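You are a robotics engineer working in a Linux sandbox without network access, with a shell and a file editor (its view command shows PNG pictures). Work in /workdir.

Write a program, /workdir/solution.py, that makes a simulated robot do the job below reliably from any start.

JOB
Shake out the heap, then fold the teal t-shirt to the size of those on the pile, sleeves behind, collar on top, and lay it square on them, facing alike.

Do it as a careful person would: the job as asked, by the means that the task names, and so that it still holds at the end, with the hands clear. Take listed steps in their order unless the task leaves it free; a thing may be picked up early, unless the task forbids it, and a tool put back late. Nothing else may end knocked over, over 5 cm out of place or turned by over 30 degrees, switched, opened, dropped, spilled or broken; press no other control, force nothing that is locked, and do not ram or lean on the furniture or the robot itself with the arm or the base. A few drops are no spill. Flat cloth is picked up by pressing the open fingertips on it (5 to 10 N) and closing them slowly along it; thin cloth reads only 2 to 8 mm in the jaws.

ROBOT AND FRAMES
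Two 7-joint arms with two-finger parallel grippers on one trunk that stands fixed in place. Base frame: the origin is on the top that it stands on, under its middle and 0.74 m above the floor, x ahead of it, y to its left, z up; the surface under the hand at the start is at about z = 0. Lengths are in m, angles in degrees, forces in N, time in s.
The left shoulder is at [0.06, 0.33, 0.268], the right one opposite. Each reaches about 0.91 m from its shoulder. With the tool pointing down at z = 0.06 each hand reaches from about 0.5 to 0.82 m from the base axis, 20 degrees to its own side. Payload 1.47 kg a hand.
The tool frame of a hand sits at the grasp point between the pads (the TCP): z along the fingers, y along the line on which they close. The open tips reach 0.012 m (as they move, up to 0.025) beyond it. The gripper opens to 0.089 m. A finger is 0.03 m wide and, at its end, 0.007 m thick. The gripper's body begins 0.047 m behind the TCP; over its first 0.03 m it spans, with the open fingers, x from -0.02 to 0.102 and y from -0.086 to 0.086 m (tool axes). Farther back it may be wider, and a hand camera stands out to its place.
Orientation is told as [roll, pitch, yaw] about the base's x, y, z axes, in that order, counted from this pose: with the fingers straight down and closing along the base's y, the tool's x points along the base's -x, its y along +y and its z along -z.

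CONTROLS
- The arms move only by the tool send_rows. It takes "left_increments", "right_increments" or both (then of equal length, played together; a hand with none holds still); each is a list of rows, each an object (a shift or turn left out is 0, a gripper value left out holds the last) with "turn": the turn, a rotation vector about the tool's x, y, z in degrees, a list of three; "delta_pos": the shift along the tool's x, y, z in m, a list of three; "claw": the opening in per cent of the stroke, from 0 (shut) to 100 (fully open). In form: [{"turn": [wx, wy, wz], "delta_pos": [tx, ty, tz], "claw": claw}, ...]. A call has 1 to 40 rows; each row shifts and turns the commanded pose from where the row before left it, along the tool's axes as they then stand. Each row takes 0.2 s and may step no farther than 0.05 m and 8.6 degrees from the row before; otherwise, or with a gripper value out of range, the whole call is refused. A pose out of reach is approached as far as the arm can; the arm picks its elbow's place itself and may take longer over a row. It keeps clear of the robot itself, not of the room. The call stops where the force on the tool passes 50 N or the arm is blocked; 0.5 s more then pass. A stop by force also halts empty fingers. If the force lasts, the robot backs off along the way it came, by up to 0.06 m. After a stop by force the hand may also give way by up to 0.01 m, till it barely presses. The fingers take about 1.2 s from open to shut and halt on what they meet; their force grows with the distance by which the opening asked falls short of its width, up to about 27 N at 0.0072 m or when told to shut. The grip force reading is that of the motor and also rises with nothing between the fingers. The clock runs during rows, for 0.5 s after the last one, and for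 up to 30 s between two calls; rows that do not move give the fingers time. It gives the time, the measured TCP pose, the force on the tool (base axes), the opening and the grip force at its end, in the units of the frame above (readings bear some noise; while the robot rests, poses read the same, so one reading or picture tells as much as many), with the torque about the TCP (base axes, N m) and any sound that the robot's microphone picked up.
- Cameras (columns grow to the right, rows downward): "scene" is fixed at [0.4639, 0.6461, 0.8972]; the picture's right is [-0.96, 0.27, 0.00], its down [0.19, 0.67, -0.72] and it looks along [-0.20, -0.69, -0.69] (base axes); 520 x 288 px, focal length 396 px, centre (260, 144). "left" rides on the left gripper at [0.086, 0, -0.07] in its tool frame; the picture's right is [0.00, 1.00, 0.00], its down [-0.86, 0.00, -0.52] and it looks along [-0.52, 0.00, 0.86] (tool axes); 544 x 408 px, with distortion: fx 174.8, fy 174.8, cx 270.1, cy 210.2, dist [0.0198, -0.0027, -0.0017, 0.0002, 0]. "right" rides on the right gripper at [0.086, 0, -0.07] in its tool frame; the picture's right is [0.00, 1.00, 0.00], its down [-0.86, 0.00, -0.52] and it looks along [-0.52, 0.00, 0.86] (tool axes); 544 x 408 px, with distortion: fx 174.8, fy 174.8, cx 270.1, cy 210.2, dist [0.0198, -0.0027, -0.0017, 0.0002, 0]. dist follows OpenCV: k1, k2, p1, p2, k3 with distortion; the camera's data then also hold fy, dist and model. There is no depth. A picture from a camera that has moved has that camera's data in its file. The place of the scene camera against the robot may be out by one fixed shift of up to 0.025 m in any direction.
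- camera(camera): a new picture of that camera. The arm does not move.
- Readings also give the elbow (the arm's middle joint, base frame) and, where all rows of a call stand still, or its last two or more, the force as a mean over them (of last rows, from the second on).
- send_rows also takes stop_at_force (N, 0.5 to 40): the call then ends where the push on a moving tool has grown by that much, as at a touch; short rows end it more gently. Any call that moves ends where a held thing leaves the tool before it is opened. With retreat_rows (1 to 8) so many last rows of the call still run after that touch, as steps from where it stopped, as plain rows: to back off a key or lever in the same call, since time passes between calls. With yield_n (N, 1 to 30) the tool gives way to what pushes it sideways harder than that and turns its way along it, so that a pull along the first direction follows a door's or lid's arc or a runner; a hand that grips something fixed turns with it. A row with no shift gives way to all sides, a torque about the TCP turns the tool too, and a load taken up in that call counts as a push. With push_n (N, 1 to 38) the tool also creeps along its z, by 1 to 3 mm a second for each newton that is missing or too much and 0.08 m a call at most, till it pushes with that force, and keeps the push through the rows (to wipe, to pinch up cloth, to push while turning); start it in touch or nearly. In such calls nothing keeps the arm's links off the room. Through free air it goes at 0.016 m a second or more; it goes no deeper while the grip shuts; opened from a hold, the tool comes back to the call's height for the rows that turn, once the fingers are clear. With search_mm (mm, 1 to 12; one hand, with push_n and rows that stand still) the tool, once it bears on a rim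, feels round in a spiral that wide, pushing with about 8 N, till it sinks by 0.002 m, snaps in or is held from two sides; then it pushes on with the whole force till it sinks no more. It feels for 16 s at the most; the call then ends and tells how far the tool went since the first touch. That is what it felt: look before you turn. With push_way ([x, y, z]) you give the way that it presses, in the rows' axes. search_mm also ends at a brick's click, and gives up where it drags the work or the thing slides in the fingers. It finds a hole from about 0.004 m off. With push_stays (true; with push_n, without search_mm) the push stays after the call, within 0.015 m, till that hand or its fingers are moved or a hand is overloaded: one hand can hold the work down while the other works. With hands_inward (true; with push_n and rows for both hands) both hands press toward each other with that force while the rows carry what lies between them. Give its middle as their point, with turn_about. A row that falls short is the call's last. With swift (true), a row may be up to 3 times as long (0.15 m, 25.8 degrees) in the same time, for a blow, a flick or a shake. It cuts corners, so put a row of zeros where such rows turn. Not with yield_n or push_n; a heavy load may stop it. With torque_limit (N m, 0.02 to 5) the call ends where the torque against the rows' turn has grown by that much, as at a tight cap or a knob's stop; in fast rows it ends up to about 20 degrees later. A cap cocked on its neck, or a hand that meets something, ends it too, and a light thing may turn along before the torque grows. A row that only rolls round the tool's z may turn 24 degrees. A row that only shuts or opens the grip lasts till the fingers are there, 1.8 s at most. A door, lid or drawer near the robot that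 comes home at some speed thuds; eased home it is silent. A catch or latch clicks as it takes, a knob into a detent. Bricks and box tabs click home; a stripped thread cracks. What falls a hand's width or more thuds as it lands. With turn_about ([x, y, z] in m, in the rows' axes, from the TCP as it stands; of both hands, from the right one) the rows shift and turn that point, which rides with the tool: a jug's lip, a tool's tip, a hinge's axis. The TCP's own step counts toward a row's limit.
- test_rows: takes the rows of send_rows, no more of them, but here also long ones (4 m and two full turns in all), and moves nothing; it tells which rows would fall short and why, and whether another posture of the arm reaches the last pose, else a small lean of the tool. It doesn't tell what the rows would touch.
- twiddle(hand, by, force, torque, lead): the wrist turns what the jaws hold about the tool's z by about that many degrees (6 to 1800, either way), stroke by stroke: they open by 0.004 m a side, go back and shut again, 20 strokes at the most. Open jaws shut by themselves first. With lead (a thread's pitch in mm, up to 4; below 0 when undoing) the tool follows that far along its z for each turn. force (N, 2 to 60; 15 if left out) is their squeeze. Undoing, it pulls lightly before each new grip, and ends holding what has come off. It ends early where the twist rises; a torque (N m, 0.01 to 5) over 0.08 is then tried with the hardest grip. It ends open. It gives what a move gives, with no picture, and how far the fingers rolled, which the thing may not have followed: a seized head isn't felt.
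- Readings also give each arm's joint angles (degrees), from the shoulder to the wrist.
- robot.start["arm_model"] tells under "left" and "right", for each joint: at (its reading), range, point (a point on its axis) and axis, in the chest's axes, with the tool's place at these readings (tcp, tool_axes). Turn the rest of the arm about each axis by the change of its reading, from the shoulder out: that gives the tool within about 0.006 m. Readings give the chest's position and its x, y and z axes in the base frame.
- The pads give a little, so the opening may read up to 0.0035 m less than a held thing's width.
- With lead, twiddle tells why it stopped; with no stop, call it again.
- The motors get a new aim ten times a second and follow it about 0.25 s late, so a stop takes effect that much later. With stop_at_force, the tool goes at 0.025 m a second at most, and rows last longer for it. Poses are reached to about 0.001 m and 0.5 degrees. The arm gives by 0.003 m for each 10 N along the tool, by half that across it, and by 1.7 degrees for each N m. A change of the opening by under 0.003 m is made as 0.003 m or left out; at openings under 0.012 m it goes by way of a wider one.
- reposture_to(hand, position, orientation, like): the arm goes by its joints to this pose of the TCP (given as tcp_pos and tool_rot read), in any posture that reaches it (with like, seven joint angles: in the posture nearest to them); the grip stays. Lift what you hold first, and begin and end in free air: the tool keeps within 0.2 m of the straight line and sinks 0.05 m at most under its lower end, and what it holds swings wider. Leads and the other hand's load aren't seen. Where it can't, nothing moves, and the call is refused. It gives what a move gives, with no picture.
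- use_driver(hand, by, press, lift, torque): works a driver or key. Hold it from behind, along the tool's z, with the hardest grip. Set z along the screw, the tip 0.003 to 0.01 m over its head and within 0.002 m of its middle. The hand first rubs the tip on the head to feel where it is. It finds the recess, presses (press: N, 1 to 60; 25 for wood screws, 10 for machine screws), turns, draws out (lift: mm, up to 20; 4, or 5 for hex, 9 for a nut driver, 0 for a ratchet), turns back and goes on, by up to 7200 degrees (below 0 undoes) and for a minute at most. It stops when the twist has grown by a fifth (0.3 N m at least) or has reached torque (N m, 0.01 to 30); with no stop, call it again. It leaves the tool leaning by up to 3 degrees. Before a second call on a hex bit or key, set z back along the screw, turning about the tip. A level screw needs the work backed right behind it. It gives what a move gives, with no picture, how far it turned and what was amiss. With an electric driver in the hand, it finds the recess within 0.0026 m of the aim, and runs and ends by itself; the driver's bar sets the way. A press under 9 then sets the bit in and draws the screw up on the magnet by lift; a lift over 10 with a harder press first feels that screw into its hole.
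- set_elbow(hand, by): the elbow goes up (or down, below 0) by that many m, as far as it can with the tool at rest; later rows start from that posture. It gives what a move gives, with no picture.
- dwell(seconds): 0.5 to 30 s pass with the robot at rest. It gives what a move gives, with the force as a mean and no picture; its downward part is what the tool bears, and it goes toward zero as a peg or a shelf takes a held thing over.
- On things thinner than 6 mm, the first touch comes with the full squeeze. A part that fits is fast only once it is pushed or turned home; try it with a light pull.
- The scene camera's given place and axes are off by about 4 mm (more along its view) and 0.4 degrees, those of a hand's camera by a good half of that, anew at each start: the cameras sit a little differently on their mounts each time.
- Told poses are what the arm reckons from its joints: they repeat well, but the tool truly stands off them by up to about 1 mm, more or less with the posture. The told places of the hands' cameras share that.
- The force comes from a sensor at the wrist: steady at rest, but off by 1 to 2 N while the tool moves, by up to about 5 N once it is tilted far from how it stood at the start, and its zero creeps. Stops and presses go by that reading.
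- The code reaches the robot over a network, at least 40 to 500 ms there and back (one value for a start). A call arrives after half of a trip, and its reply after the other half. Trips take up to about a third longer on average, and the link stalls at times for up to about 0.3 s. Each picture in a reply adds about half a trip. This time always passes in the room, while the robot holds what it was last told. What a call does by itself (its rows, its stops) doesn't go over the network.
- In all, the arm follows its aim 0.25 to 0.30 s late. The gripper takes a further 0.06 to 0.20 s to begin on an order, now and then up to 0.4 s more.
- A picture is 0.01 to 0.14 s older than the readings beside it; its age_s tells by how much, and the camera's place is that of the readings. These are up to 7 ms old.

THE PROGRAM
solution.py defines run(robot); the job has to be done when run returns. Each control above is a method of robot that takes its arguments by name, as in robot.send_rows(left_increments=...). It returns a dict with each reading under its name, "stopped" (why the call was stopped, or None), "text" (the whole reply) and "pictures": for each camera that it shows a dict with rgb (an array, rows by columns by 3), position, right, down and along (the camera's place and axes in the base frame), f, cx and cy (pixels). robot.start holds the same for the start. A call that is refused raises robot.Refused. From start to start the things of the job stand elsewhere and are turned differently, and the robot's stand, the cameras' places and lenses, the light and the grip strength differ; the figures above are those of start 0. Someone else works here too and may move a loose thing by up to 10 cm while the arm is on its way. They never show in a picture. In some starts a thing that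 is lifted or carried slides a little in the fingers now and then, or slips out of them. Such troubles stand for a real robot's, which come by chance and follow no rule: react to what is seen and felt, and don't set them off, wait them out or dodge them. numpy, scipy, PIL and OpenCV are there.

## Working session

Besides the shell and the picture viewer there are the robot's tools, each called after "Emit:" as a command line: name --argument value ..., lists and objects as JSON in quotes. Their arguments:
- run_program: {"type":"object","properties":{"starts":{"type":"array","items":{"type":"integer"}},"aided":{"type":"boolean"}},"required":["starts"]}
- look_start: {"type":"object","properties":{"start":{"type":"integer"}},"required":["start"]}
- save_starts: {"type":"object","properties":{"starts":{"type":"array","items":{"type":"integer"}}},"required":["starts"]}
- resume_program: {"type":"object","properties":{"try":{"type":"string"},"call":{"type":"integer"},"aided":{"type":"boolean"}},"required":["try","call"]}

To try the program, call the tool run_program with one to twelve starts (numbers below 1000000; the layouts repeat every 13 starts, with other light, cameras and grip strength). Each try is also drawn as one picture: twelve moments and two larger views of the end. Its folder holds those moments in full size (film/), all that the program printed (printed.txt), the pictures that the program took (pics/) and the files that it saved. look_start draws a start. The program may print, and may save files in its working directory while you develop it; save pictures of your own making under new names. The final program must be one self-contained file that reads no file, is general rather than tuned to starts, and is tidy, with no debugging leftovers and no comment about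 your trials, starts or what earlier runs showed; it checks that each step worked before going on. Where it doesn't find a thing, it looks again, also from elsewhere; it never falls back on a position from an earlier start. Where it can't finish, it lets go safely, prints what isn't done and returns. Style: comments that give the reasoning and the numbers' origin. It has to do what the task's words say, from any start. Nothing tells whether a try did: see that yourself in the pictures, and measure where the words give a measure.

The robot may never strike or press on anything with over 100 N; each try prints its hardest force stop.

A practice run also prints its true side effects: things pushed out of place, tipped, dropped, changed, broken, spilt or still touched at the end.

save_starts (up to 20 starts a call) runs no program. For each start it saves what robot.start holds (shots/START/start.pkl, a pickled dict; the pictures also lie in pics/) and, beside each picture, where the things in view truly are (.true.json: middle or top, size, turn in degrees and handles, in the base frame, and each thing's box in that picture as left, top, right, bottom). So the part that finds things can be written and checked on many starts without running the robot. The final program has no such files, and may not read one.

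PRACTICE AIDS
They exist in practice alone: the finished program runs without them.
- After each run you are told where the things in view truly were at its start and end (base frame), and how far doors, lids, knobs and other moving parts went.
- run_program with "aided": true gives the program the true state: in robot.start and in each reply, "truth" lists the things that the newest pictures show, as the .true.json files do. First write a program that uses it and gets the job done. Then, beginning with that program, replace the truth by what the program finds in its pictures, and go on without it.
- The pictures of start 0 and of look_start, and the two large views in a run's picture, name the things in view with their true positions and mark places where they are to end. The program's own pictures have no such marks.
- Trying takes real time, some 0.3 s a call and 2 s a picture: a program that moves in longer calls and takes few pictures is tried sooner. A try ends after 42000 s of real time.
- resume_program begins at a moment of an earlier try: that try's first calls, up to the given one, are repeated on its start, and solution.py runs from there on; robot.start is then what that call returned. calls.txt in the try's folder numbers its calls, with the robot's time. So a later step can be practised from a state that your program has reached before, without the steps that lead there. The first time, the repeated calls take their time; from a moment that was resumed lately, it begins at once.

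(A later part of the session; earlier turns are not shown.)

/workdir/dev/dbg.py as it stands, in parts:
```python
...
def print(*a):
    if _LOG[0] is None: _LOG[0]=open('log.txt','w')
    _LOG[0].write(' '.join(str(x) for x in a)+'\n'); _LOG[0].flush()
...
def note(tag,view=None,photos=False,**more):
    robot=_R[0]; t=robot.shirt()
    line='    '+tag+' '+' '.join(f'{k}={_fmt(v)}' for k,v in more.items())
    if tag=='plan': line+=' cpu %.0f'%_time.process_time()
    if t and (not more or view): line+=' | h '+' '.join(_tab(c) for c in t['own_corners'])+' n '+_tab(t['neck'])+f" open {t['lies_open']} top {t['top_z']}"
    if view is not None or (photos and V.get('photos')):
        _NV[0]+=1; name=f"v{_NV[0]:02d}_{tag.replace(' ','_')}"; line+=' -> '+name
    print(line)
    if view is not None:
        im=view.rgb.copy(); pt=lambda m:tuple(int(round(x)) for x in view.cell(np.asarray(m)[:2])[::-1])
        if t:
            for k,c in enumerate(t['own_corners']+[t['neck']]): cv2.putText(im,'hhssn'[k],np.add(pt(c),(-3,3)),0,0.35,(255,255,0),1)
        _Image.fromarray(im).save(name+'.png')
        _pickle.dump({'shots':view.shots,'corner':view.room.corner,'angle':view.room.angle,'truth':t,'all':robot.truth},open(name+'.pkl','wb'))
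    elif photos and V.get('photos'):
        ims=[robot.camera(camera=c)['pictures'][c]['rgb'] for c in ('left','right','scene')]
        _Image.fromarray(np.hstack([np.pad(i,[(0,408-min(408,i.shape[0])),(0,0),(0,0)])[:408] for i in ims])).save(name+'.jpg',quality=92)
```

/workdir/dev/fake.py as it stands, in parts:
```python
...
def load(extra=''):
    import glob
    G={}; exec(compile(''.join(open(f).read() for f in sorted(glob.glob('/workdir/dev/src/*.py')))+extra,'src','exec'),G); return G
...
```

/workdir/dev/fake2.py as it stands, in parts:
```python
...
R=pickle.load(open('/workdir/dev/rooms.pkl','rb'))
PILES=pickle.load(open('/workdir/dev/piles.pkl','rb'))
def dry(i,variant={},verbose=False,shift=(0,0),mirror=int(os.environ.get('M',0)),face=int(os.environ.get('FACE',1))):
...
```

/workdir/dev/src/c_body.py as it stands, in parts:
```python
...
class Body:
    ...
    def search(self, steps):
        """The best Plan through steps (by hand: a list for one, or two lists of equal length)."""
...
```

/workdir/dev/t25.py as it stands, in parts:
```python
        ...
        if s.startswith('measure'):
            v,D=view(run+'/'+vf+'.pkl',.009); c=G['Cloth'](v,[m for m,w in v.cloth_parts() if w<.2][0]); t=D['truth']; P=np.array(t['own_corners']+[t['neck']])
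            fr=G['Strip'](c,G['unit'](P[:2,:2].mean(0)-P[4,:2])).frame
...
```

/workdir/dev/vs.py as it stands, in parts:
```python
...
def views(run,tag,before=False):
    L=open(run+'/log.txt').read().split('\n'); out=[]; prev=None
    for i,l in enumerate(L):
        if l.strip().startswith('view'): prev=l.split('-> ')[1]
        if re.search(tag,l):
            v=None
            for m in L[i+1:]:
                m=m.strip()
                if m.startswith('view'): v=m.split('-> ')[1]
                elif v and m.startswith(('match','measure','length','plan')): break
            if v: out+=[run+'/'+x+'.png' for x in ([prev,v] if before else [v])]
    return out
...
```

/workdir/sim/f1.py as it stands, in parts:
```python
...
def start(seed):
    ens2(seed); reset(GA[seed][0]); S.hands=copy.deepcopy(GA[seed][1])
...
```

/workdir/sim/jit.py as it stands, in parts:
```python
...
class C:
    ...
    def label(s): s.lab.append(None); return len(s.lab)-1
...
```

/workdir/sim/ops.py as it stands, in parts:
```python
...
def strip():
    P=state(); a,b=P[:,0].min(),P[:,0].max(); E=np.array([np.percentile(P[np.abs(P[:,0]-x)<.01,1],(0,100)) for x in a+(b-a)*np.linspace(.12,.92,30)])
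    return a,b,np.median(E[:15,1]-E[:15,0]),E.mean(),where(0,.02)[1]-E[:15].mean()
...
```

Emit:
run_program --starts '[38,39,40,41,42,43,44,45,46,47,48,49]' --aided true

```text
start 38: the program ran to its end; ended at 318 s after 202 calls; force stops 0; side effects: child tee is still touched; picture: runs/015_start38/film.png
truly, at the start (base frame, m): teal t-shirt middle [0.124, 0.132, 0.032], its own corners (two of the hem, then the upper outer ends) [[0.127, 0.176, 0.001], [0.154, 0.13, 0.002], [0.152, 0.022, 0.001], [0.065, 0.161, 0.001]], the middle of its top edge [0.127, 0.097, 0.044], 20% lying open; folded teal t-shirt middle [0.33, -0.433, 0.039], turned -52.0 degrees; folded teal t-shirt middle [0.334, -0.431, 0.018], turned -53.0 degrees; display board middle [0.331, -0.429, 0.004], turned -52.0 degrees
truly, at the end (base frame, m): teal t-shirt middle [0.359, -0.162, 0.245], its own corners (two of the hem, then the upper outer ends) [[0.431, -0.151, 0.016], [0.381, -0.1, 0.178], [0.354, -0.182, 0.506], [0.423, -0.174, 0.057]], the middle of its top edge [0.306, -0.22, 0.274], 11% lying open; folded teal t-shirt middle [0.33, -0.433, 0.039], turned -52.0 degrees; folded teal t-shirt middle [0.334, -0.431, 0.018], turned -53.0 degrees; display board middle [0.331, -0.429, 0.004], turned -52.0 degrees

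start 39: the program ran to its end; ended at 379 s after 233 calls; force stops 0; side effects: none; picture: runs/015_start39/film.png
truly, at the start (base frame, m): teal t-shirt middle [0.168, 0.09, 0.032], its own corners (two of the hem, then the upper outer ends) [[0.254, 0.09, 0.002], [0.175, 0.084, 0.001], [0.137, 0.195, 0.001], [0.211, 0.007, 0.001]], the middle of its top edge [0.084, 0.132, 0.002], 20% lying open; folded teal t-shirt middle [0.013, -0.571, 0.039], turned -112.0 degrees; folded teal t-shirt middle [0.018, -0.576, 0.018], turned -113.0 degrees; display board middle [0.017, -0.57, 0.004], turned -113.0 degrees
truly, at the end (base frame, m): teal t-shirt middle [0.261, -0.026, 0.036], its own corners (two of the hem, then the upper outer ends) [[0.22, -0.093, 0.002], [0.176, -0.113, 0.002], [0.278, 0.026, 0.046], [0.277, -0.087, 0.001]], the middle of its top edge [0.346, 0.006, 0.008], 21% lying open

start 40: the program ran to its end; ended at 406 s after 203 calls; force stops 0; side effects: child tee is still touched; picture: runs/015_start40/film.png
truly, at the start (base frame, m): teal t-shirt middle [0.181, 0.478, 0.032], its own corners (two of the hem, then the upper outer ends) [[0.097, 0.46, 0.002], [0.173, 0.482, 0.001], [0.233, 0.381, 0.001], [0.122, 0.55, 0.001]], the middle of its top edge [0.272, 0.453, 0.002], 20% lying open; folded teal t-shirt middle [0.227, -0.038, 0.039], turned -64.0 degrees; folded teal t-shirt middle [0.233, -0.036, 0.018], turned -65.0 degrees; display board middle [0.229, -0.035, 0.004], turned -65.0 degrees
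truly, at the end (base frame, m): teal t-shirt middle [0.35, 0.326, 0.005], its own corners (two of the hem, then the upper outer ends) [[0.416, 0.561, 0.002], [0.217, 0.549, 0.007], [0.165, 0.218, 0.001], [0.346, 0.215, 0.001]], the middle of its top edge [0.386, 0.128, 0.002], 73% lying open; folded teal t-shirt middle [0.233, -0.036, 0.018], turned -65.0 degrees; display board middle [0.229, -0.035, 0.004], turned -65.0 degrees; folded teal t-shirt middle [0.227, -0.038, 0.039], turned -64.0 degrees

start 41: the program ran to its end; ended at 331 s after 196 calls; force stops 0; side effects: child tee is still touched; picture: runs/015_start41/film.png
truly, at the start (base frame, m): teal t-shirt middle [0.144, 0.119, 0.032], its own corners (two of the hem, then the upper outer ends) [[0.153, 0.162, 0.001], [0.173, 0.113, 0.002], [0.157, 0.006, 0.001], [0.089, 0.156, 0.001]], the middle of its top edge [0.142, 0.084, 0.044], 20% lying open; folded teal t-shirt middle [0.164, -0.527, 0.039], turned -87.0 degrees; folded teal t-shirt middle [0.173, -0.524, 0.018], turned -89.0 degrees; display board middle [0.167, -0.525, 0.004], turned -88.0 degrees
truly, at the end (base frame, m): teal t-shirt middle [0.348, 0.026, 0.009], its own corners (two of the hem, then the upper outer ends) [[0.271, -0.023, 0.024], [0.404, -0.216, 0.006], [0.171, -0.09, 0.004], [0.444, 0.2, 0.011]], the middle of its top edge [0.285, 0.129, 0.005], 55% lying open; folded teal t-shirt middle [0.173, -0.524, 0.018], turned -89.0 degrees; display board middle [0.167, -0.525, 0.004], turned -88.0 degrees; folded teal t-shirt middle [0.164, -0.527, 0.039], turned -87.0 degrees

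start 42: the program ran to its end; ended at 339 s after 188 calls; force stops 0; side effects: child tee is still touched; picture: runs/015_start42/film.png
truly, at the start (base frame, m): teal t-shirt middle [0.13, 0.145, 0.032], its own corners (two of the hem, then the upper outer ends) [[0.05, 0.114, 0.002], [0.122, 0.148, 0.001], [0.196, 0.058, 0.001], [0.06, 0.207, 0.001]], the middle of its top edge [0.224, 0.135, 0.002], 20% lying open; folded teal t-shirt middle [0.169, -0.522, 0.039], turned -81.0 degrees; folded teal t-shirt middle [0.176, -0.521, 0.018], turned -83.0 degrees; display board middle [0.172, -0.519, 0.004], turned -82.0 degrees
truly, at the end (base frame, m): teal t-shirt middle [0.292, 0.176, 0.015], its own corners (two of the hem, then the upper outer ends) [[0.317, 0.219, 0.03], [0.317, 0.336, 0.002], [0.404, 0.115, 0.034], [0.34, -0.034, 0.008]], the middle of its top edge [0.318, 0.025, 0.002], 40% lying open; folded teal t-shirt middle [0.169, -0.522, 0.039], turned -81.0 degrees; folded teal t-shirt middle [0.176, -0.522, 0.018], turned -83.0 degrees; display board middle [0.172, -0.519, 0.004], turned -82.0 degrees

start 43: the program ran to its end; ended at 401 s after 218 calls; force stops 0; side effects: none; picture: runs/015_start43/film.png
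truly, at the start (base frame, m): teal t-shirt middle [0.149, 0.096, 0.032], its own corners (two of the hem, then the upper outer ends) [[0.236, 0.1, 0.002], [0.157, 0.091, 0.001], [0.115, 0.201, 0.001], [0.196, 0.015, 0.001]], the middle of its top edge [0.064, 0.136, 0.002], 20% lying open; folded teal t-shirt middle [0.022, -0.545, 0.018], turned -77.0 degrees; display board middle [0.018, -0.544, 0.004], turned -76.0 degrees
truly, at the end (base frame, m): teal t-shirt middle [0.33, -0.028, 0.01], its own corners (two of the hem, then the upper outer ends) [[0.231, -0.208, 0.002], [0.335, -0.202, 0.001], [0.313, 0.053, 0.001], [0.383, 0.035, 0.005]], the middle of its top edge [0.356, 0.14, 0.002], 46% lying open

start 44: the program ran to its end; ended at 341 s after 145 calls; force stops 0; side effects: child tee is still touched; picture: runs/015_start44/film.png
truly, at the start (base frame, m): teal t-shirt middle [0.265, 0.449, 0.032], its own corners (two of the hem, then the upper outer ends) [[0.247, 0.409, 0.001], [0.238, 0.461, 0.002], [0.277, 0.562, 0.001], [0.31, 0.401, 0.001]], the middle of its top edge [0.275, 0.483, 0.044], 19% lying open; folded teal t-shirt middle [0.182, -0.108, 0.039], turned -101.0 degrees; folded teal t-shirt middle [0.19, -0.108, 0.018], turned -102.0 degrees; display board middle [0.186, -0.107, 0.004], turned -102.0 degrees
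truly, at the end (base frame, m): teal t-shirt middle [0.357, 0.071, 0.26], its own corners (two of the hem, then the upper outer ends) [[0.38, 0.068, 0.025], [0.351, 0.061, 0.186], [0.35, 0.031, 0.518], [0.321, 0.113, 0.065]], the middle of its top edge [0.364, 0.01, 0.287], 9% lying open; folded teal t-shirt middle [0.18, -0.109, 0.039], turned -102.0 degrees; folded teal t-shirt middle [0.19, -0.108, 0.018], turned -102.0 degrees; display board middle [0.186, -0.107, 0.004], turned -102.0 degrees

start 45: the program ran to its end; ended at 340 s after 193 calls; force stops 0; side effects: child tee is still touched; picture: runs/015_start45/film.png
truly, at the start (base frame, m): teal t-shirt middle [0.115, 0.116, 0.032], its own corners (two of the hem, then the upper outer ends) [[0.196, 0.147, 0.002], [0.124, 0.113, 0.001], [0.049, 0.203, 0.001], [0.185, 0.054, 0.001]], the middle of its top edge [0.022, 0.126, 0.002], 20% lying open; folded teal t-shirt middle [0.334, -0.499, 0.039], turned -89.0 degrees; folded teal t-shirt middle [0.342, -0.504, 0.018], turned -90.0 degrees; display board middle [0.338, -0.497, 0.004], turned -90.0 degrees
truly, at the end (base frame, m): teal t-shirt middle [0.281, 0.15, 0.017], its own corners (two of the hem, then the upper outer ends) [[0.31, -0.045, 0.002], [0.342, 0.145, 0.008], [0.302, 0.331, 0.016], [0.295, 0.006, 0.003]], the middle of its top edge [0.294, 0.239, 0.002], 33% lying open

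start 46: the program ran to its end; ended at 336 s after 159 calls; force stops 0; side effects: child tee is still touched; picture: runs/015_start46/film.png
truly, at the start (base frame, m): teal t-shirt middle [0.198, 0.461, 0.032], its own corners (two of the hem, then the upper outer ends) [[0.21, 0.504, 0.001], [0.227, 0.454, 0.002], [0.206, 0.348, 0.001], [0.145, 0.501, 0.001]], the middle of its top edge [0.195, 0.426, 0.044], 20% lying open; folded teal t-shirt middle [0.277, -0.131, 0.039], turned -65.0 degrees; folded teal t-shirt middle [0.283, -0.131, 0.018], turned -67.0 degrees; display board middle [0.28, -0.127, 0.004], turned -66.0 degrees
truly, at the end (base frame, m): teal t-shirt middle [0.299, 0.264, 0.012], its own corners (two of the hem, then the upper outer ends) [[0.417, 0.47, 0.002], [0.271, 0.444, 0.003], [0.117, 0.179, 0.005], [0.373, 0.181, 0.007]], the middle of its top edge [0.347, 0.073, 0.002], 51% lying open; folded teal t-shirt middle [0.277, -0.131, 0.039], turned -65.0 degrees; folded teal t-shirt middle [0.283, -0.131, 0.018], turned -67.0 degrees; display board middle [0.28, -0.127, 0.004], turned -66.0 degrees

start 47: the program ran to its end; ended at 323 s after 211 calls; force stops 0; side effects: child tee is still touched; picture: runs/015_start47/film.png
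truly, at the start (base frame, m): teal t-shirt middle [0.19, 0.175, 0.032], its own corners (two of the hem, then the upper outer ends) [[0.201, 0.217, 0.001], [0.218, 0.167, 0.002], [0.197, 0.061, 0.001], [0.137, 0.214, 0.001]], the middle of its top edge [0.186, 0.14, 0.044], 20% lying open; folded teal t-shirt middle [0.281, -0.419, 0.039], turned -99.0 degrees; folded teal t-shirt middle [0.288, -0.425, 0.018], turned -100.0 degrees; display board middle [0.285, -0.418, 0.004], turned -100.0 degrees
truly, at the end (base frame, m): teal t-shirt middle [0.44, -0.033, 0.275], its own corners (two of the hem, then the upper outer ends) [[0.426, 0.126, 0.208], [0.433, 0.134, 0.386], [0.397, -0.117, 0.285], [0.512, -0.127, 0.053]], the middle of its top edge [0.418, -0.211, 0.276], 23% lying open; folded teal t-shirt middle [0.281, -0.419, 0.039], turned -99.0 degrees

start 48: the program ran to its end; ended at 352 s after 226 calls; force stops 0; side effects: child tee is still touched; picture: runs/015_start48/film.png
truly, at the start (base frame, m): teal t-shirt middle [0.115, 0.14, 0.032], its own corners (two of the hem, then the upper outer ends) [[0.12, 0.184, 0.001], [0.145, 0.137, 0.002], [0.139, 0.029, 0.001], [0.057, 0.172, 0.001]], the middle of its top edge [0.116, 0.105, 0.044], 20% lying open; folded teal t-shirt middle [0.303, -0.395, 0.039], turned -67.0 degrees; folded teal t-shirt middle [0.309, -0.387, 0.018], turned -68.0 degrees; display board middle [0.305, -0.391, 0.004], turned -67.0 degrees
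truly, at the end (base frame, m): teal t-shirt middle [0.289, 0.174, 0.02], its own corners (two of the hem, then the upper outer ends) [[0.321, 0.303, 0.014], [0.314, 0.324, 0.015], [0.281, 0.067, 0.022], [0.346, 0.018, 0.025]], the middle of its top edge [0.296, 0.052, 0.002], 26% lying open; folded teal t-shirt middle [0.303, -0.395, 0.039], turned -67.0 degrees; folded teal t-shirt middle [0.309, -0.387, 0.018], turned -68.0 degrees; display board middle [0.305, -0.391, 0.004], turned -67.0 degrees

start 49: the program ran to its end; ended at 303 s after 147 calls; force stops 0; side effects: child tee is still touched; picture: runs/015_start49/film.png
truly, at the start (base frame, m): teal t-shirt middle [0.139, 0.11, 0.032], its own corners (two of the hem, then the upper outer ends) [[0.139, 0.066, 0.001], [0.11, 0.11, 0.002], [0.104, 0.218, 0.001], [0.2, 0.084, 0.001]], the middle of its top edge [0.135, 0.145, 0.044], 19% lying open; folded teal t-shirt middle [0.359, -0.416, 0.039], turned -94.0 degrees; folded teal t-shirt middle [0.366, -0.417, 0.018], turned -95.0 degrees; display board middle [0.363, -0.414, 0.004], turned -95.0 degrees
truly, at the end (base frame, m): teal t-shirt middle [0.33, 0.168, 0.013], its own corners (two of the hem, then the upper outer ends) [[0.313, 0.311, 0.021], [0.283, 0.215, 0.002], [0.314, -0.055, 0.01], [0.282, 0.115, 0.012]], the middle of its top edge [0.406, 0.031, 0.003], 42% lying open; folded teal t-shirt middle [0.359, -0.416, 0.039], turned -94.0 degrees; folded teal t-shirt middle [0.366, -0.417, 0.018], turned -95.0 degrees; display board middle [0.363, -0.414, 0.004], turned -95.0 degrees
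```

```bash
cd /workdir/dev; python3 sm.py 015; grep -v took ../sim/f3.out; python3 big.py -c 5 -p .001 -s '(.32,.32)' -z .065 ../runs/015*/v*_end.pkl
```

```text
38 t 318 real 7291 : M.028/.37 L.43 S.44 flip+1 M.078/.71p S.35 tuck-1 sh() cr(.011 .098 .114 .284) S.36 tuck+1 sh() cr(.003 .090 .090 .251) second [.176x.431x.005]@159 RIDGE GAPS=[7.1, 8.4] TILTS=[-36, -12] GATHERED GAP=6.400 PACKET THICKNESS=0.035 SHIFT=[-0.006 -0.008] COLLAR=[-0.012  0.012] OVERHANG=[-0.    -0.001 -0.006  0.003] FETCHED  M.039/.40 L.24 L.30 END time limit
39 t 378 real 7840 : M.029/.32 L.43 S.44 flip+1 M.106/.43 L.43 S.45 flip+1 M.060/.44 L.45 S.45 flip+1 M.096/.70 S.33 flip+1 sh() cr(.007 .115 .138 .292) S.36 tuck-1 sh() cr(.004 .084 .082 .233) second [.172x.435x.005]@292 RIDGE GAPS=[7.6] TILTS=[0] GATHERED GAP=7.600 PACKET THICKNESS=0.044 SHIFT=[ 0.003 -0.013] COLLAR=[-0.01   0.004] OVERHANG=[-0.     0.001 -0.004 -0.002] FETCHED  M.027/.24p END time limit
40 t 405 real 8117 : M.026/.29 L.38 S.38 flip+1 M.106/.46 L.36 S.36 flip+1 M.040/.32p L.44 S.43 flip+1 M.104/.44 L.47 S.45 flip+1 M.095/.77 flap FAILED arms have no room for spreading the shirt M.095/.77 REFUSED reposture_to it found no way there; nothing moved REFUSED reposture_to it found no way there; nothing moved REFUSED reposture_to it found no way there; nothing moved REFUSED reposture_to it found no way there; nothing moved REFUSED reposture_to it found no way there; nothing moved REFUSED reposture_to it found no way there; nothing moved S.33 flip+1 sh(len1.3,hem4.3,cor1.5,pri1.5) M.088/.54p S.35 tuck-1 sh() cr(.005 .099 .115 .307) S.36 tuck+1 END time limit
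41 t 330 real 7329 : M.028/.34 L.42 S.44 flip+1 M.073/.70p S.34 tuck-1 sh() cr(.009 .110 .115 .236) S.36 tuck+1 sh() cr(.003 .088 .082 .219) second [.168x.428x.007]@169 RIDGE GAPS=[8.0] TILTS=[-1] GATHERED GAP=7.700 PACKET THICKNESS=0.039 SHIFT=[-0.02  -0.011] COLLAR=NONE OVERHANG=[ 0.016  0.016 -0.008  0.006] FETCHED  M.035/.36p L.35 L.39 S.42 flip+1 END time limit
42 t 338 real 7291 : M.026/.30 L.26 L.38 S.41 flip+1 M.076/.69p S.35 tuck-1 sh() cr(.005 .108 .112 .259) S.36 tuck+1 sh() cr(.003 .085 .084 .229) second [.170x.433x.004]@214 RIDGE GAPS=[8.1, 8.4] TILTS=[-36, -12] GATHERED GAP=7.100 PACKET THICKNESS=0.043 SHIFT=[-0.005 -0.005] COLLAR=[-0.006  0.008] OVERHANG=[-0.007  0.003 -0.007  0.009] FETCHED  M.039/.35p END time limit
43 t 400 real 8115 : M.026/.30 L.45 S.45 flip+1 M.060/.35 L.36 S.40 flip+1 M.089/.60 flap S.32 flip+1 sh(len1.3,hem2.6,pri1.2) M.094/.55p L.43 S.45 flip+1 M.085/.71 flap S.33 flip+1 sh(hem1.5) M.099/.72p S.35 tuck-1 sh() cr(.009 .086 .097 .288) S.36 tuck+1 sh() cr(.003 .095 .093 .239) second [.180x.434x.004]@370 RIDGE GAPS=[9.2, 8.8] TILTS=[-12, -36] END time limit
44 t 341 real 7240 : M.026/.28 L.42 S.40 flip+1 M.070/.45 L.45 S.45 flip+1 M.076/.40 L.30 L.38 S.43 flip+1 M.070/.48 L.26 L.29 END time limit
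45 t 340 real 7228 : M.027/.30 L.34 L.41 S.43 flip+1 M.095/.78p flap S.32 tuck-1 sh() cr(.003 .128 .139 .283) S.36 tuck+1 sh() cr(.005 .086 .087 .248) second [.174x.428x.005]@211 RIDGE GAPS=[7.8, 9.2] TILTS=[-36, 0] GATHERED GAP=7.000 PACKET THICKNESS=0.032 SHIFT=[-0.004 -0.009] COLLAR=NONE OVERHANG=[-0.004  0.002 -0.001 -0.001] FETCHED  M.034/.37p L.39 END time limit
46 t 335 real 7280 : M.029/.32 L.38 S.39 flip+1 M.074/.70 flap S.32 flip+1 M.081/.45 L.42 S.43 flip+1 M.078/.45 L.37 S.43 flip+1 M.096/.70p S.33 tuck-1 sh() cr(.031 .126 .122 .269) S.36 FAILED arms have no room for laying the shirt down M.074/.47 END time limit
47 t 323 real 7222 : M.025/.28 L.39 S.43 flip+1 M.084/.73p flap S.34 tuck-1 sh() cr(.008 .138 .129 .222) S.35 tuck+1 sh() cr(.006 .082 .085 .236) second [.178x.427x.004]@175 RIDGE GAPS=[7.0] TILTS=[0] GATHERED GAP=7.800 PACKET THICKNESS=0.035 SHIFT=[-0.006 -0.01 ] COLLAR=[-0.006  0.01 ] OVERHANG=[ 0.001 -0.003 -0.004  0.002] FETCHED  M.031/.40 L.37 S.43 flip+1 M.090/.74p S.33 END time limit
48 t 351 real 7253 : M.028/.34 L.41 S.44 flip+1 M.082/.75p S.35 tuck-1 sh(cor1.2) M.116/.68p S.35 tuck+1 sh() cr(.005 .107 .113 .274) S.36 tuck-1 sh() cr(.002 .088 .091 .239) second [.177x.439x.010]@222 RIDGE GAPS=[4.2] TILTS=[0] GATHERED GAP=7.200 PACKET THICKNESS=0.033 SHIFT=[-0.002  0.004] COLLAR=NONE OVERHANG=[-0.004 -0.     0.003 -0.014] FETCHED  M.035/.37p L.31 END time limit
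49 t 303 real 7366 : M.024/.27 FAILED shirt stays tangled M.030/.29 L.38 S.42 flip+1 M.048/.41 L.38 FAILED arms have no room for spreading the shirt M.053/.37 L.40 S.38 flip+1 M.064/.43p FAILED shirt stays tangled M.029/.37p END time limit
base ok 54 shape 54/72 w 187±15 l 224±11 fill 88±5 top 47±12 h90 37±8 off -7±12 cx -49±8 cy -3±8 yh 167±16
dx6 ok 47 shape 49/72 w 188±15 l 224±11 fill 88±4 top 47±11 h90 37±7 off -5±13 cx -47±7 cy -3±8 yh 165±13
apart ok 52 shape 54/72 w 186±14 l 223±12 fill 88±5 top 47±11 h90 37±7 off -7±10 cx -48±10 cy -2±8 yh 167±15
op6 ok 27 shape 22/72 w 204±26 l 223±10 fill 85±6 top 47±9 h90 37±6 off -6±16 cx -61±9 cy -5±12 yh 166±13
sym ok 44 shape 45/72 w 188±19 l 227±14 fill 88±5 top 48±10 h90 38±7 off -9±12 cx -51±8 cy -2±9 yh 161±13
twice ok 10 shape 23/72 w 186±9 l 197±20 fill 87±4 top 50±10 h90 43±9 off -3±8 cx -51±11 cy -1±5 yh 137±25
offp ok 56 shape 45/72 w 184±12 l 224±11 fill 88±4 top 46±11 h90 36±7 off 3±10 cx -48±7 cy 7±7 yh 169±15
offm ok 41 shape 40/72 w 191±19 l 226±12 fill 86±6 top 46±11 h90 37±8 off -14±15 cx -49±8 cy -10±10 yh 170±14
sl ok 51 shape 52/72 w 186±13 l 224±12 fill 88±5 top 46±10 h90 37±6 off -2±11 cx -48±8 cy -3±8 yh 163±14
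s5 ok 46 shape 46/72 w 189±17 l 223±12 fill 88±5 top 47±11 h90 37±7 off -7±12 cx -48±8 cy -2±10 yh 169±14
s1 ok 49 shape 51/72 w 186±14 l 223±12 fill 88±5 top 46±9 h90 37±6 off 8±118 cx -48±6 cy -3±9 yh 165±16
sm ok 49 shape 47/72 w 185±14 l 228±11 fill 88±4 top 49±10 h90 38±7 off -7±11 cx -48±9 cy 0±9 yh 164±15
f22 ok 46 shape 53/72 w 183±9 l 209±6 fill 88±3 top 49±13 h90 39±8 off -4±9 cx -43±10 cy 2±7 yh 191±10
dxm ok 26 shape 25/72 w 184±13 l 206±11 fill 87±3 top 54±11 h90 42±7 off -6±13 cx -43±10 cy 0±7 yh 183±13
dxp ok 34 shape 36/72 w 199±20 l 221±12 fill 86±5 top 49±10 h90 40±6 off -11±14 cx -64±6 cy 0±10 yh 136±22
up ok 63 shape 61/72 w 185±13 l 225±11 fill 89±4 top 45±11 h90 35±7 off 9±118 cx -48±8 cy -1±7 yh 166±16
first6 ok 24 shape 23/72 w 208±22 l 227±10 fill 83±5 top 48±9 h90 38±5 off 7±119 cx -59±7 cy -5±12 yh 167±9
narrow ok 10 shape 9/72 w 216±23 l 216±10 fill 82±5 top 49±8 h90 40±6 off 50±232 cx -82±9 cy 2±15 yh 158±17
high ok 46 shape 45/72 w 183±10 l 216±14 fill 89±4 top 48±12 h90 39±9 off -7±10 cx -36±9 cy -1±6 yh 158±22
```

View /workdir/dev/m.png

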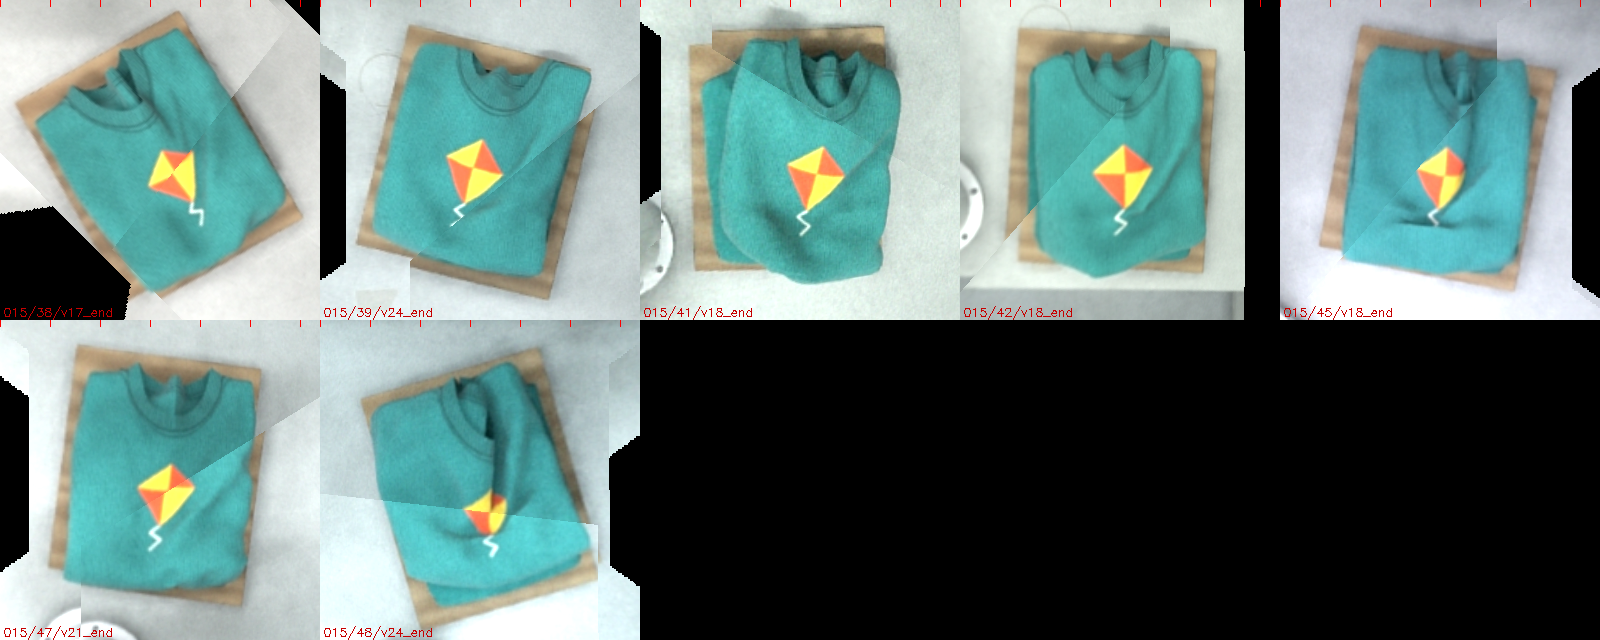

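```bash
cd /workdir/dev; cat > endt.py <<'E'
"""endt.py NNN : truth of the end views in the pile's frame"""
import sys,glob,pickle,numpy as np,re
P=pickle.load(open('/workdir/dev/piles.pkl','rb'))
for f in sorted(glob.glob('/workdir/runs/%s*/v*_end.pkl'%sys.argv[1])):
    d=pickle.load(open(f,'rb')); t=d['truth']; n=int(re.search(r'start(\d+)',f)[1]); c,yaw=P[n%13]; a=np.radians(yaw+90); dn=-np.array([np.cos(a),np.sin(a)]); sd=np.array([-dn[1],dn[0]])
    L=lambda p:(np.round((np.array(p)[...,:2]-c[:2])@np.c_[sd,dn]*1000)).astype(int).tolist()
    le=[l.split('leans=')[1].replace(' ','').strip() for l in open(f.rsplit('/',1)[0]+'/log.txt') if 'leans=' in l]
    print(n,'top',round((t['top_z']-.05)*1000),'open',t['lies_open'],'cor',sorted(L(t['corners']),key=lambda p:(p[1]>0,p[0])),'hem',L(t['own_corners'][:2]),'neck',L(t['neck']),le[0])
E
python3 endt.py 015 | tr -d ' ' | sed 's/top/ top /;s/open/ open /;s/cor/ /;s/hem/ hem/;s/neck/ neck/'; cat seq.py vs.py ph.py | cut -c1-250
```

```text
38 top 48 open 0.26 [[-87,-95],[82,-108],[-74,110],[84,99]] hem[[-27,-76],[13,-79]] neck[-4,-101]['right',-61,0,[0,0],[-15,0],[-30,0],[-30,0],[-30,0],[-45,0],[-45,0],[-30,0],[-30,0]]
39 top 44 open 0.25 [[-81,-100],[87,-101],[-88,98],[83,98]] hem[[-13,-78],[34,-52]] neck[10,-95]['right',-97,6,[15,-6],[0,-6],[0,-6],[0,-6],[-15,-6],[-45,-7],[-45,-7],[-45,-7],[-30,-6]]
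41 top 59 open 0.25 [[-36,-124],[110,-86],[-66,72],[83,113]] hem[[-40,-78],[35,-64]] neck[39,-104]['right',-86,0,[0,0],[-15,0],[0,0],[-15,0],[-15,0],[-30,0],[-30,0],[-15,0],[-30,0]]
42 top 55 open 0.24 [[-82,-92],[76,-108],[-57,101],[92,80]] hem[[-40,-90],[22,-87]] neck[-5,-100]['right',-91,0,[0,0],[-15,0],[-15,0],[0,0],[-15,0],[-30,0],[-30,0],[-30,0],[-30,0]]
45 top 54 open 0.26 [[-91,-97],[66,-119],[-81,113],[92,83]] hem[[-39,-69],[19,-82]] neck[-2,-109]['right',-100,0,[0,0],[-15,0],[-15,0],[-15,0],[-15,0],[-30,0],[-30,0],[-15,0],[0,0]]
47 top 46 open 0.27 [[-84,-96],[81,-106],[-84,114],[90,94]] hem[[-13,-44],[40,-71]] neck[4,-102]['right',-96,0,[0,0],[-15,0],[-15,0],[-15,0],[-15,0],[-30,0],[-30,0],[0,0],[15,0]]
48 top 48 open 0.24 [[-87,-101],[70,-107],[-95,63],[90,89]] hem[[-66,-56],[38,-108]] neck[28,-82]['right',-69,6,[15,-6],[-15,-6],[-15,-6],[-15,-6],[-15,-6],[-30,-6],[-30,-6],[-15,-6],[0,-6]]
"""seq.py NNN starts... : views after each spread, one row per start"""
import sys,subprocess,numpy as np
from PIL import Image
from vs import views
rows=[]
for s in sys.argv[2:]:
    f=views('/workdir/runs/%s_start%s'%(sys.argv[1],s),'spread lay')[:6]
    subprocess.run(['python3','big.py','-c','6','-p','.002','-s','(.44,.54)']+f); rows.append(np.asarray(Image.open('m.png')))
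Image.fromarray(np.vstack(rows)).save('m.png')
"""vs.py NNN tag [starts]: prints the last view file after each line with tag (before the next plan/match/measure)"""
import sys,glob,re
def views(run,tag,before=False):
    L=open(run+'/log.txt').read().split('\n'); out=[]; prev=None
    for i,l in enumerate(L):
        if l.strip().startswith('view'): prev=l.split('-> ')[1]
        if re.search(tag,l):
            v=None
            for m in L[i+1:]:
                m=m.strip()
                if m.startswith('view'): v=m.split('-> ')[1]
                elif v and m.startswith(('match','measure','length','plan')): break
            if v: out+=[run+'/'+x+'.png' for x in ([prev,v] if before else [v])]
    return out
if __name__=='__main__':
    runs=sorted(glob.glob('/workdir/runs/%s*'%sys.argv[1]),key=lambda f:int(f.split('start')[1]))
    print(' '.join(f for r in runs for f in views(r,sys.argv[2],len(sys.argv)>3)))
"""ph.py [-c cols] [-w width] cam(l,r,s) globs..."""
import sys,glob
from PIL import Image,ImageDraw
import numpy as np
a=sys.argv[1:]; cols=4; w=400
while a[0].startswith('-'):
    if a[0]=='-c': cols=int(a[1])
    if a[0]=='-w': w=int(a[1])
    a=a[2:]
ims=[]
for g in a[1:]:
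    cams=a[0]
    if ':' in g: g,cams=g.split(':')
    for f in sorted(glob.glob('/workdir/runs/'+g+'*.jpg'))[-1:]:
        I=Image.open(f)
        for c in cams:
            k='lrs'.index(c); i=I.crop((544*k,0,min(I.width,544*(k+1)) if k<2 else I.width,408 if k<2 else 300))
            i=Image.fromarray((255*(np.asarray(i)/255.)**.75).astype(np.uint8)).resize((w,int(i.height*w/i.width)),Image.LANCZOS)
            ImageDraw.Draw(i).text((3,3),f[14:-4].replace('_start','/'),fill=(255,255,0)); ims.append(i)
h=max(i.height for i in ims); W=Image.new('RGB',(w*min(cols,len(ims)),h*((len(ims)+cols-1)//cols)))
for k,i in enumerate(ims): W.paste(i,((k%cols)*w,(k//cols)*h))
W.save('/workdir/dev/m.png')
```

```bash
cd /workdir/dev; python3 seq.py 015 40 44 46 49 43 39
```

```text
(no output)
```

View /workdir/dev/m.png

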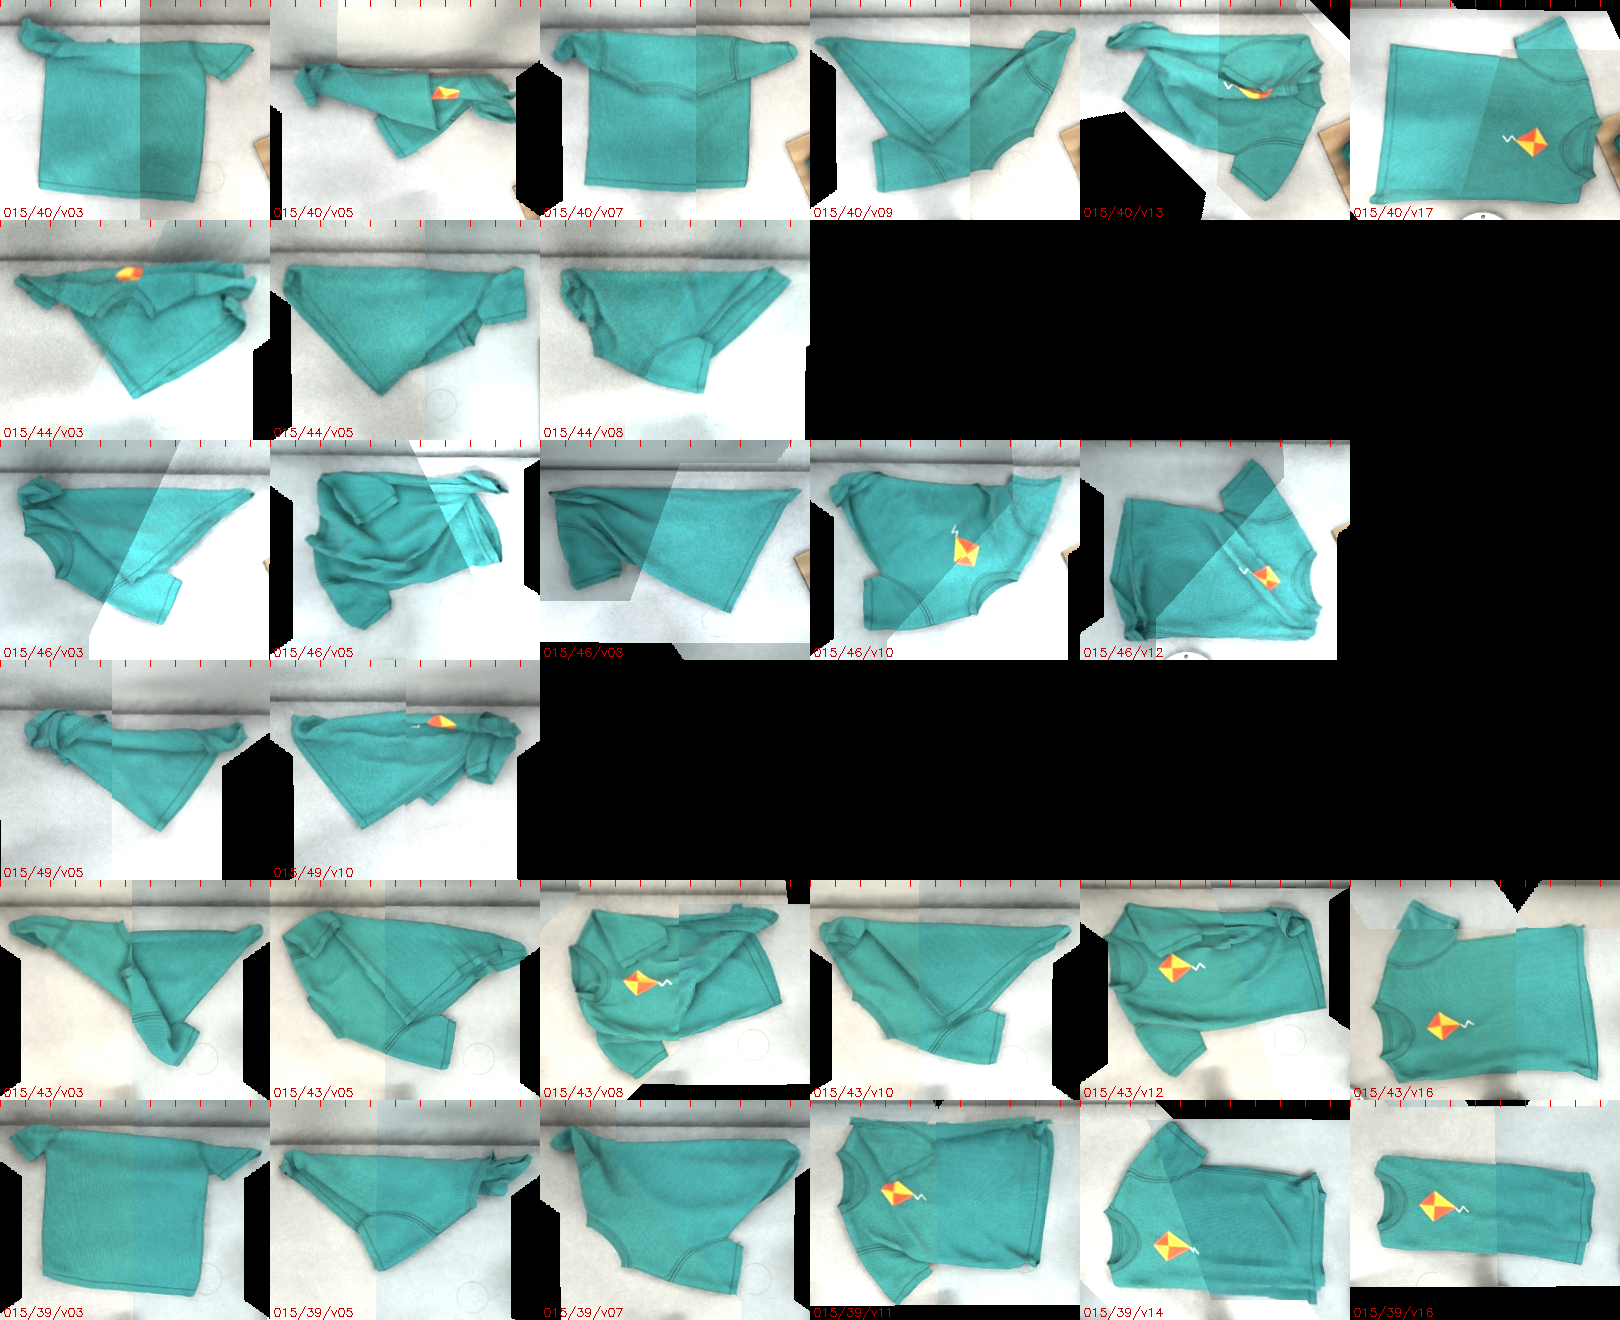

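```bash
cd /workdir/dev; cat > crop.py <<'E'
"""crop.py NNN tags(comma) starts... : scene-camera crops round the cloth"""
import sys,glob,numpy as np
from PIL import Image,ImageDraw
from scipy import ndimage
rows=[]; S=int(__import__('os').environ.get('S',220))
for s in sys.argv[3:]:
    row=[]
    for t in sys.argv[2].split(','):
        fs=sorted(glob.glob('/workdir/runs/%s_start%s/v*_%s.jpg'%(sys.argv[1],s,t)))
        if not fs: row.append(np.zeros((S,S,3),np.uint8)); continue
        I=Image.open(fs[0]); I=I.crop((1088,0,I.width,408)); a=np.asarray(I).astype(float); m=(a[...,1]-a[...,0])>.3*a[...,1]+6
        l,n=ndimage.label(ndimage.binary_opening(m,iterations=2)); c=[(np.argwhere(l==k).mean(0),(l==k).sum()) for k in range(1,n+1)]; y,x=max(c,key=lambda c:c[1])[0]; r=.95*max(c[1] for c in c)**.5+8
        i=I.crop((x-r,y-r,x+r,y+r)).resize((S,S),Image.BICUBIC); i=Image.fromarray((255*(np.asarray(i)/255.)**.75).astype(np.uint8)); ImageDraw.Draw(i).text((3,3),s+' '+t,fill=(255,0,0)); row.append(np.asarray(i))
    rows.append(np.hstack(row))
Image.fromarray(np.vstack(rows)).save('/workdir/dev/m.png')
E
python3 crop.py 015 ridge,hump,gathered,lifted,over_pile,on_pile,placed 48 45 41 47 39
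```

```text
(no output)
```

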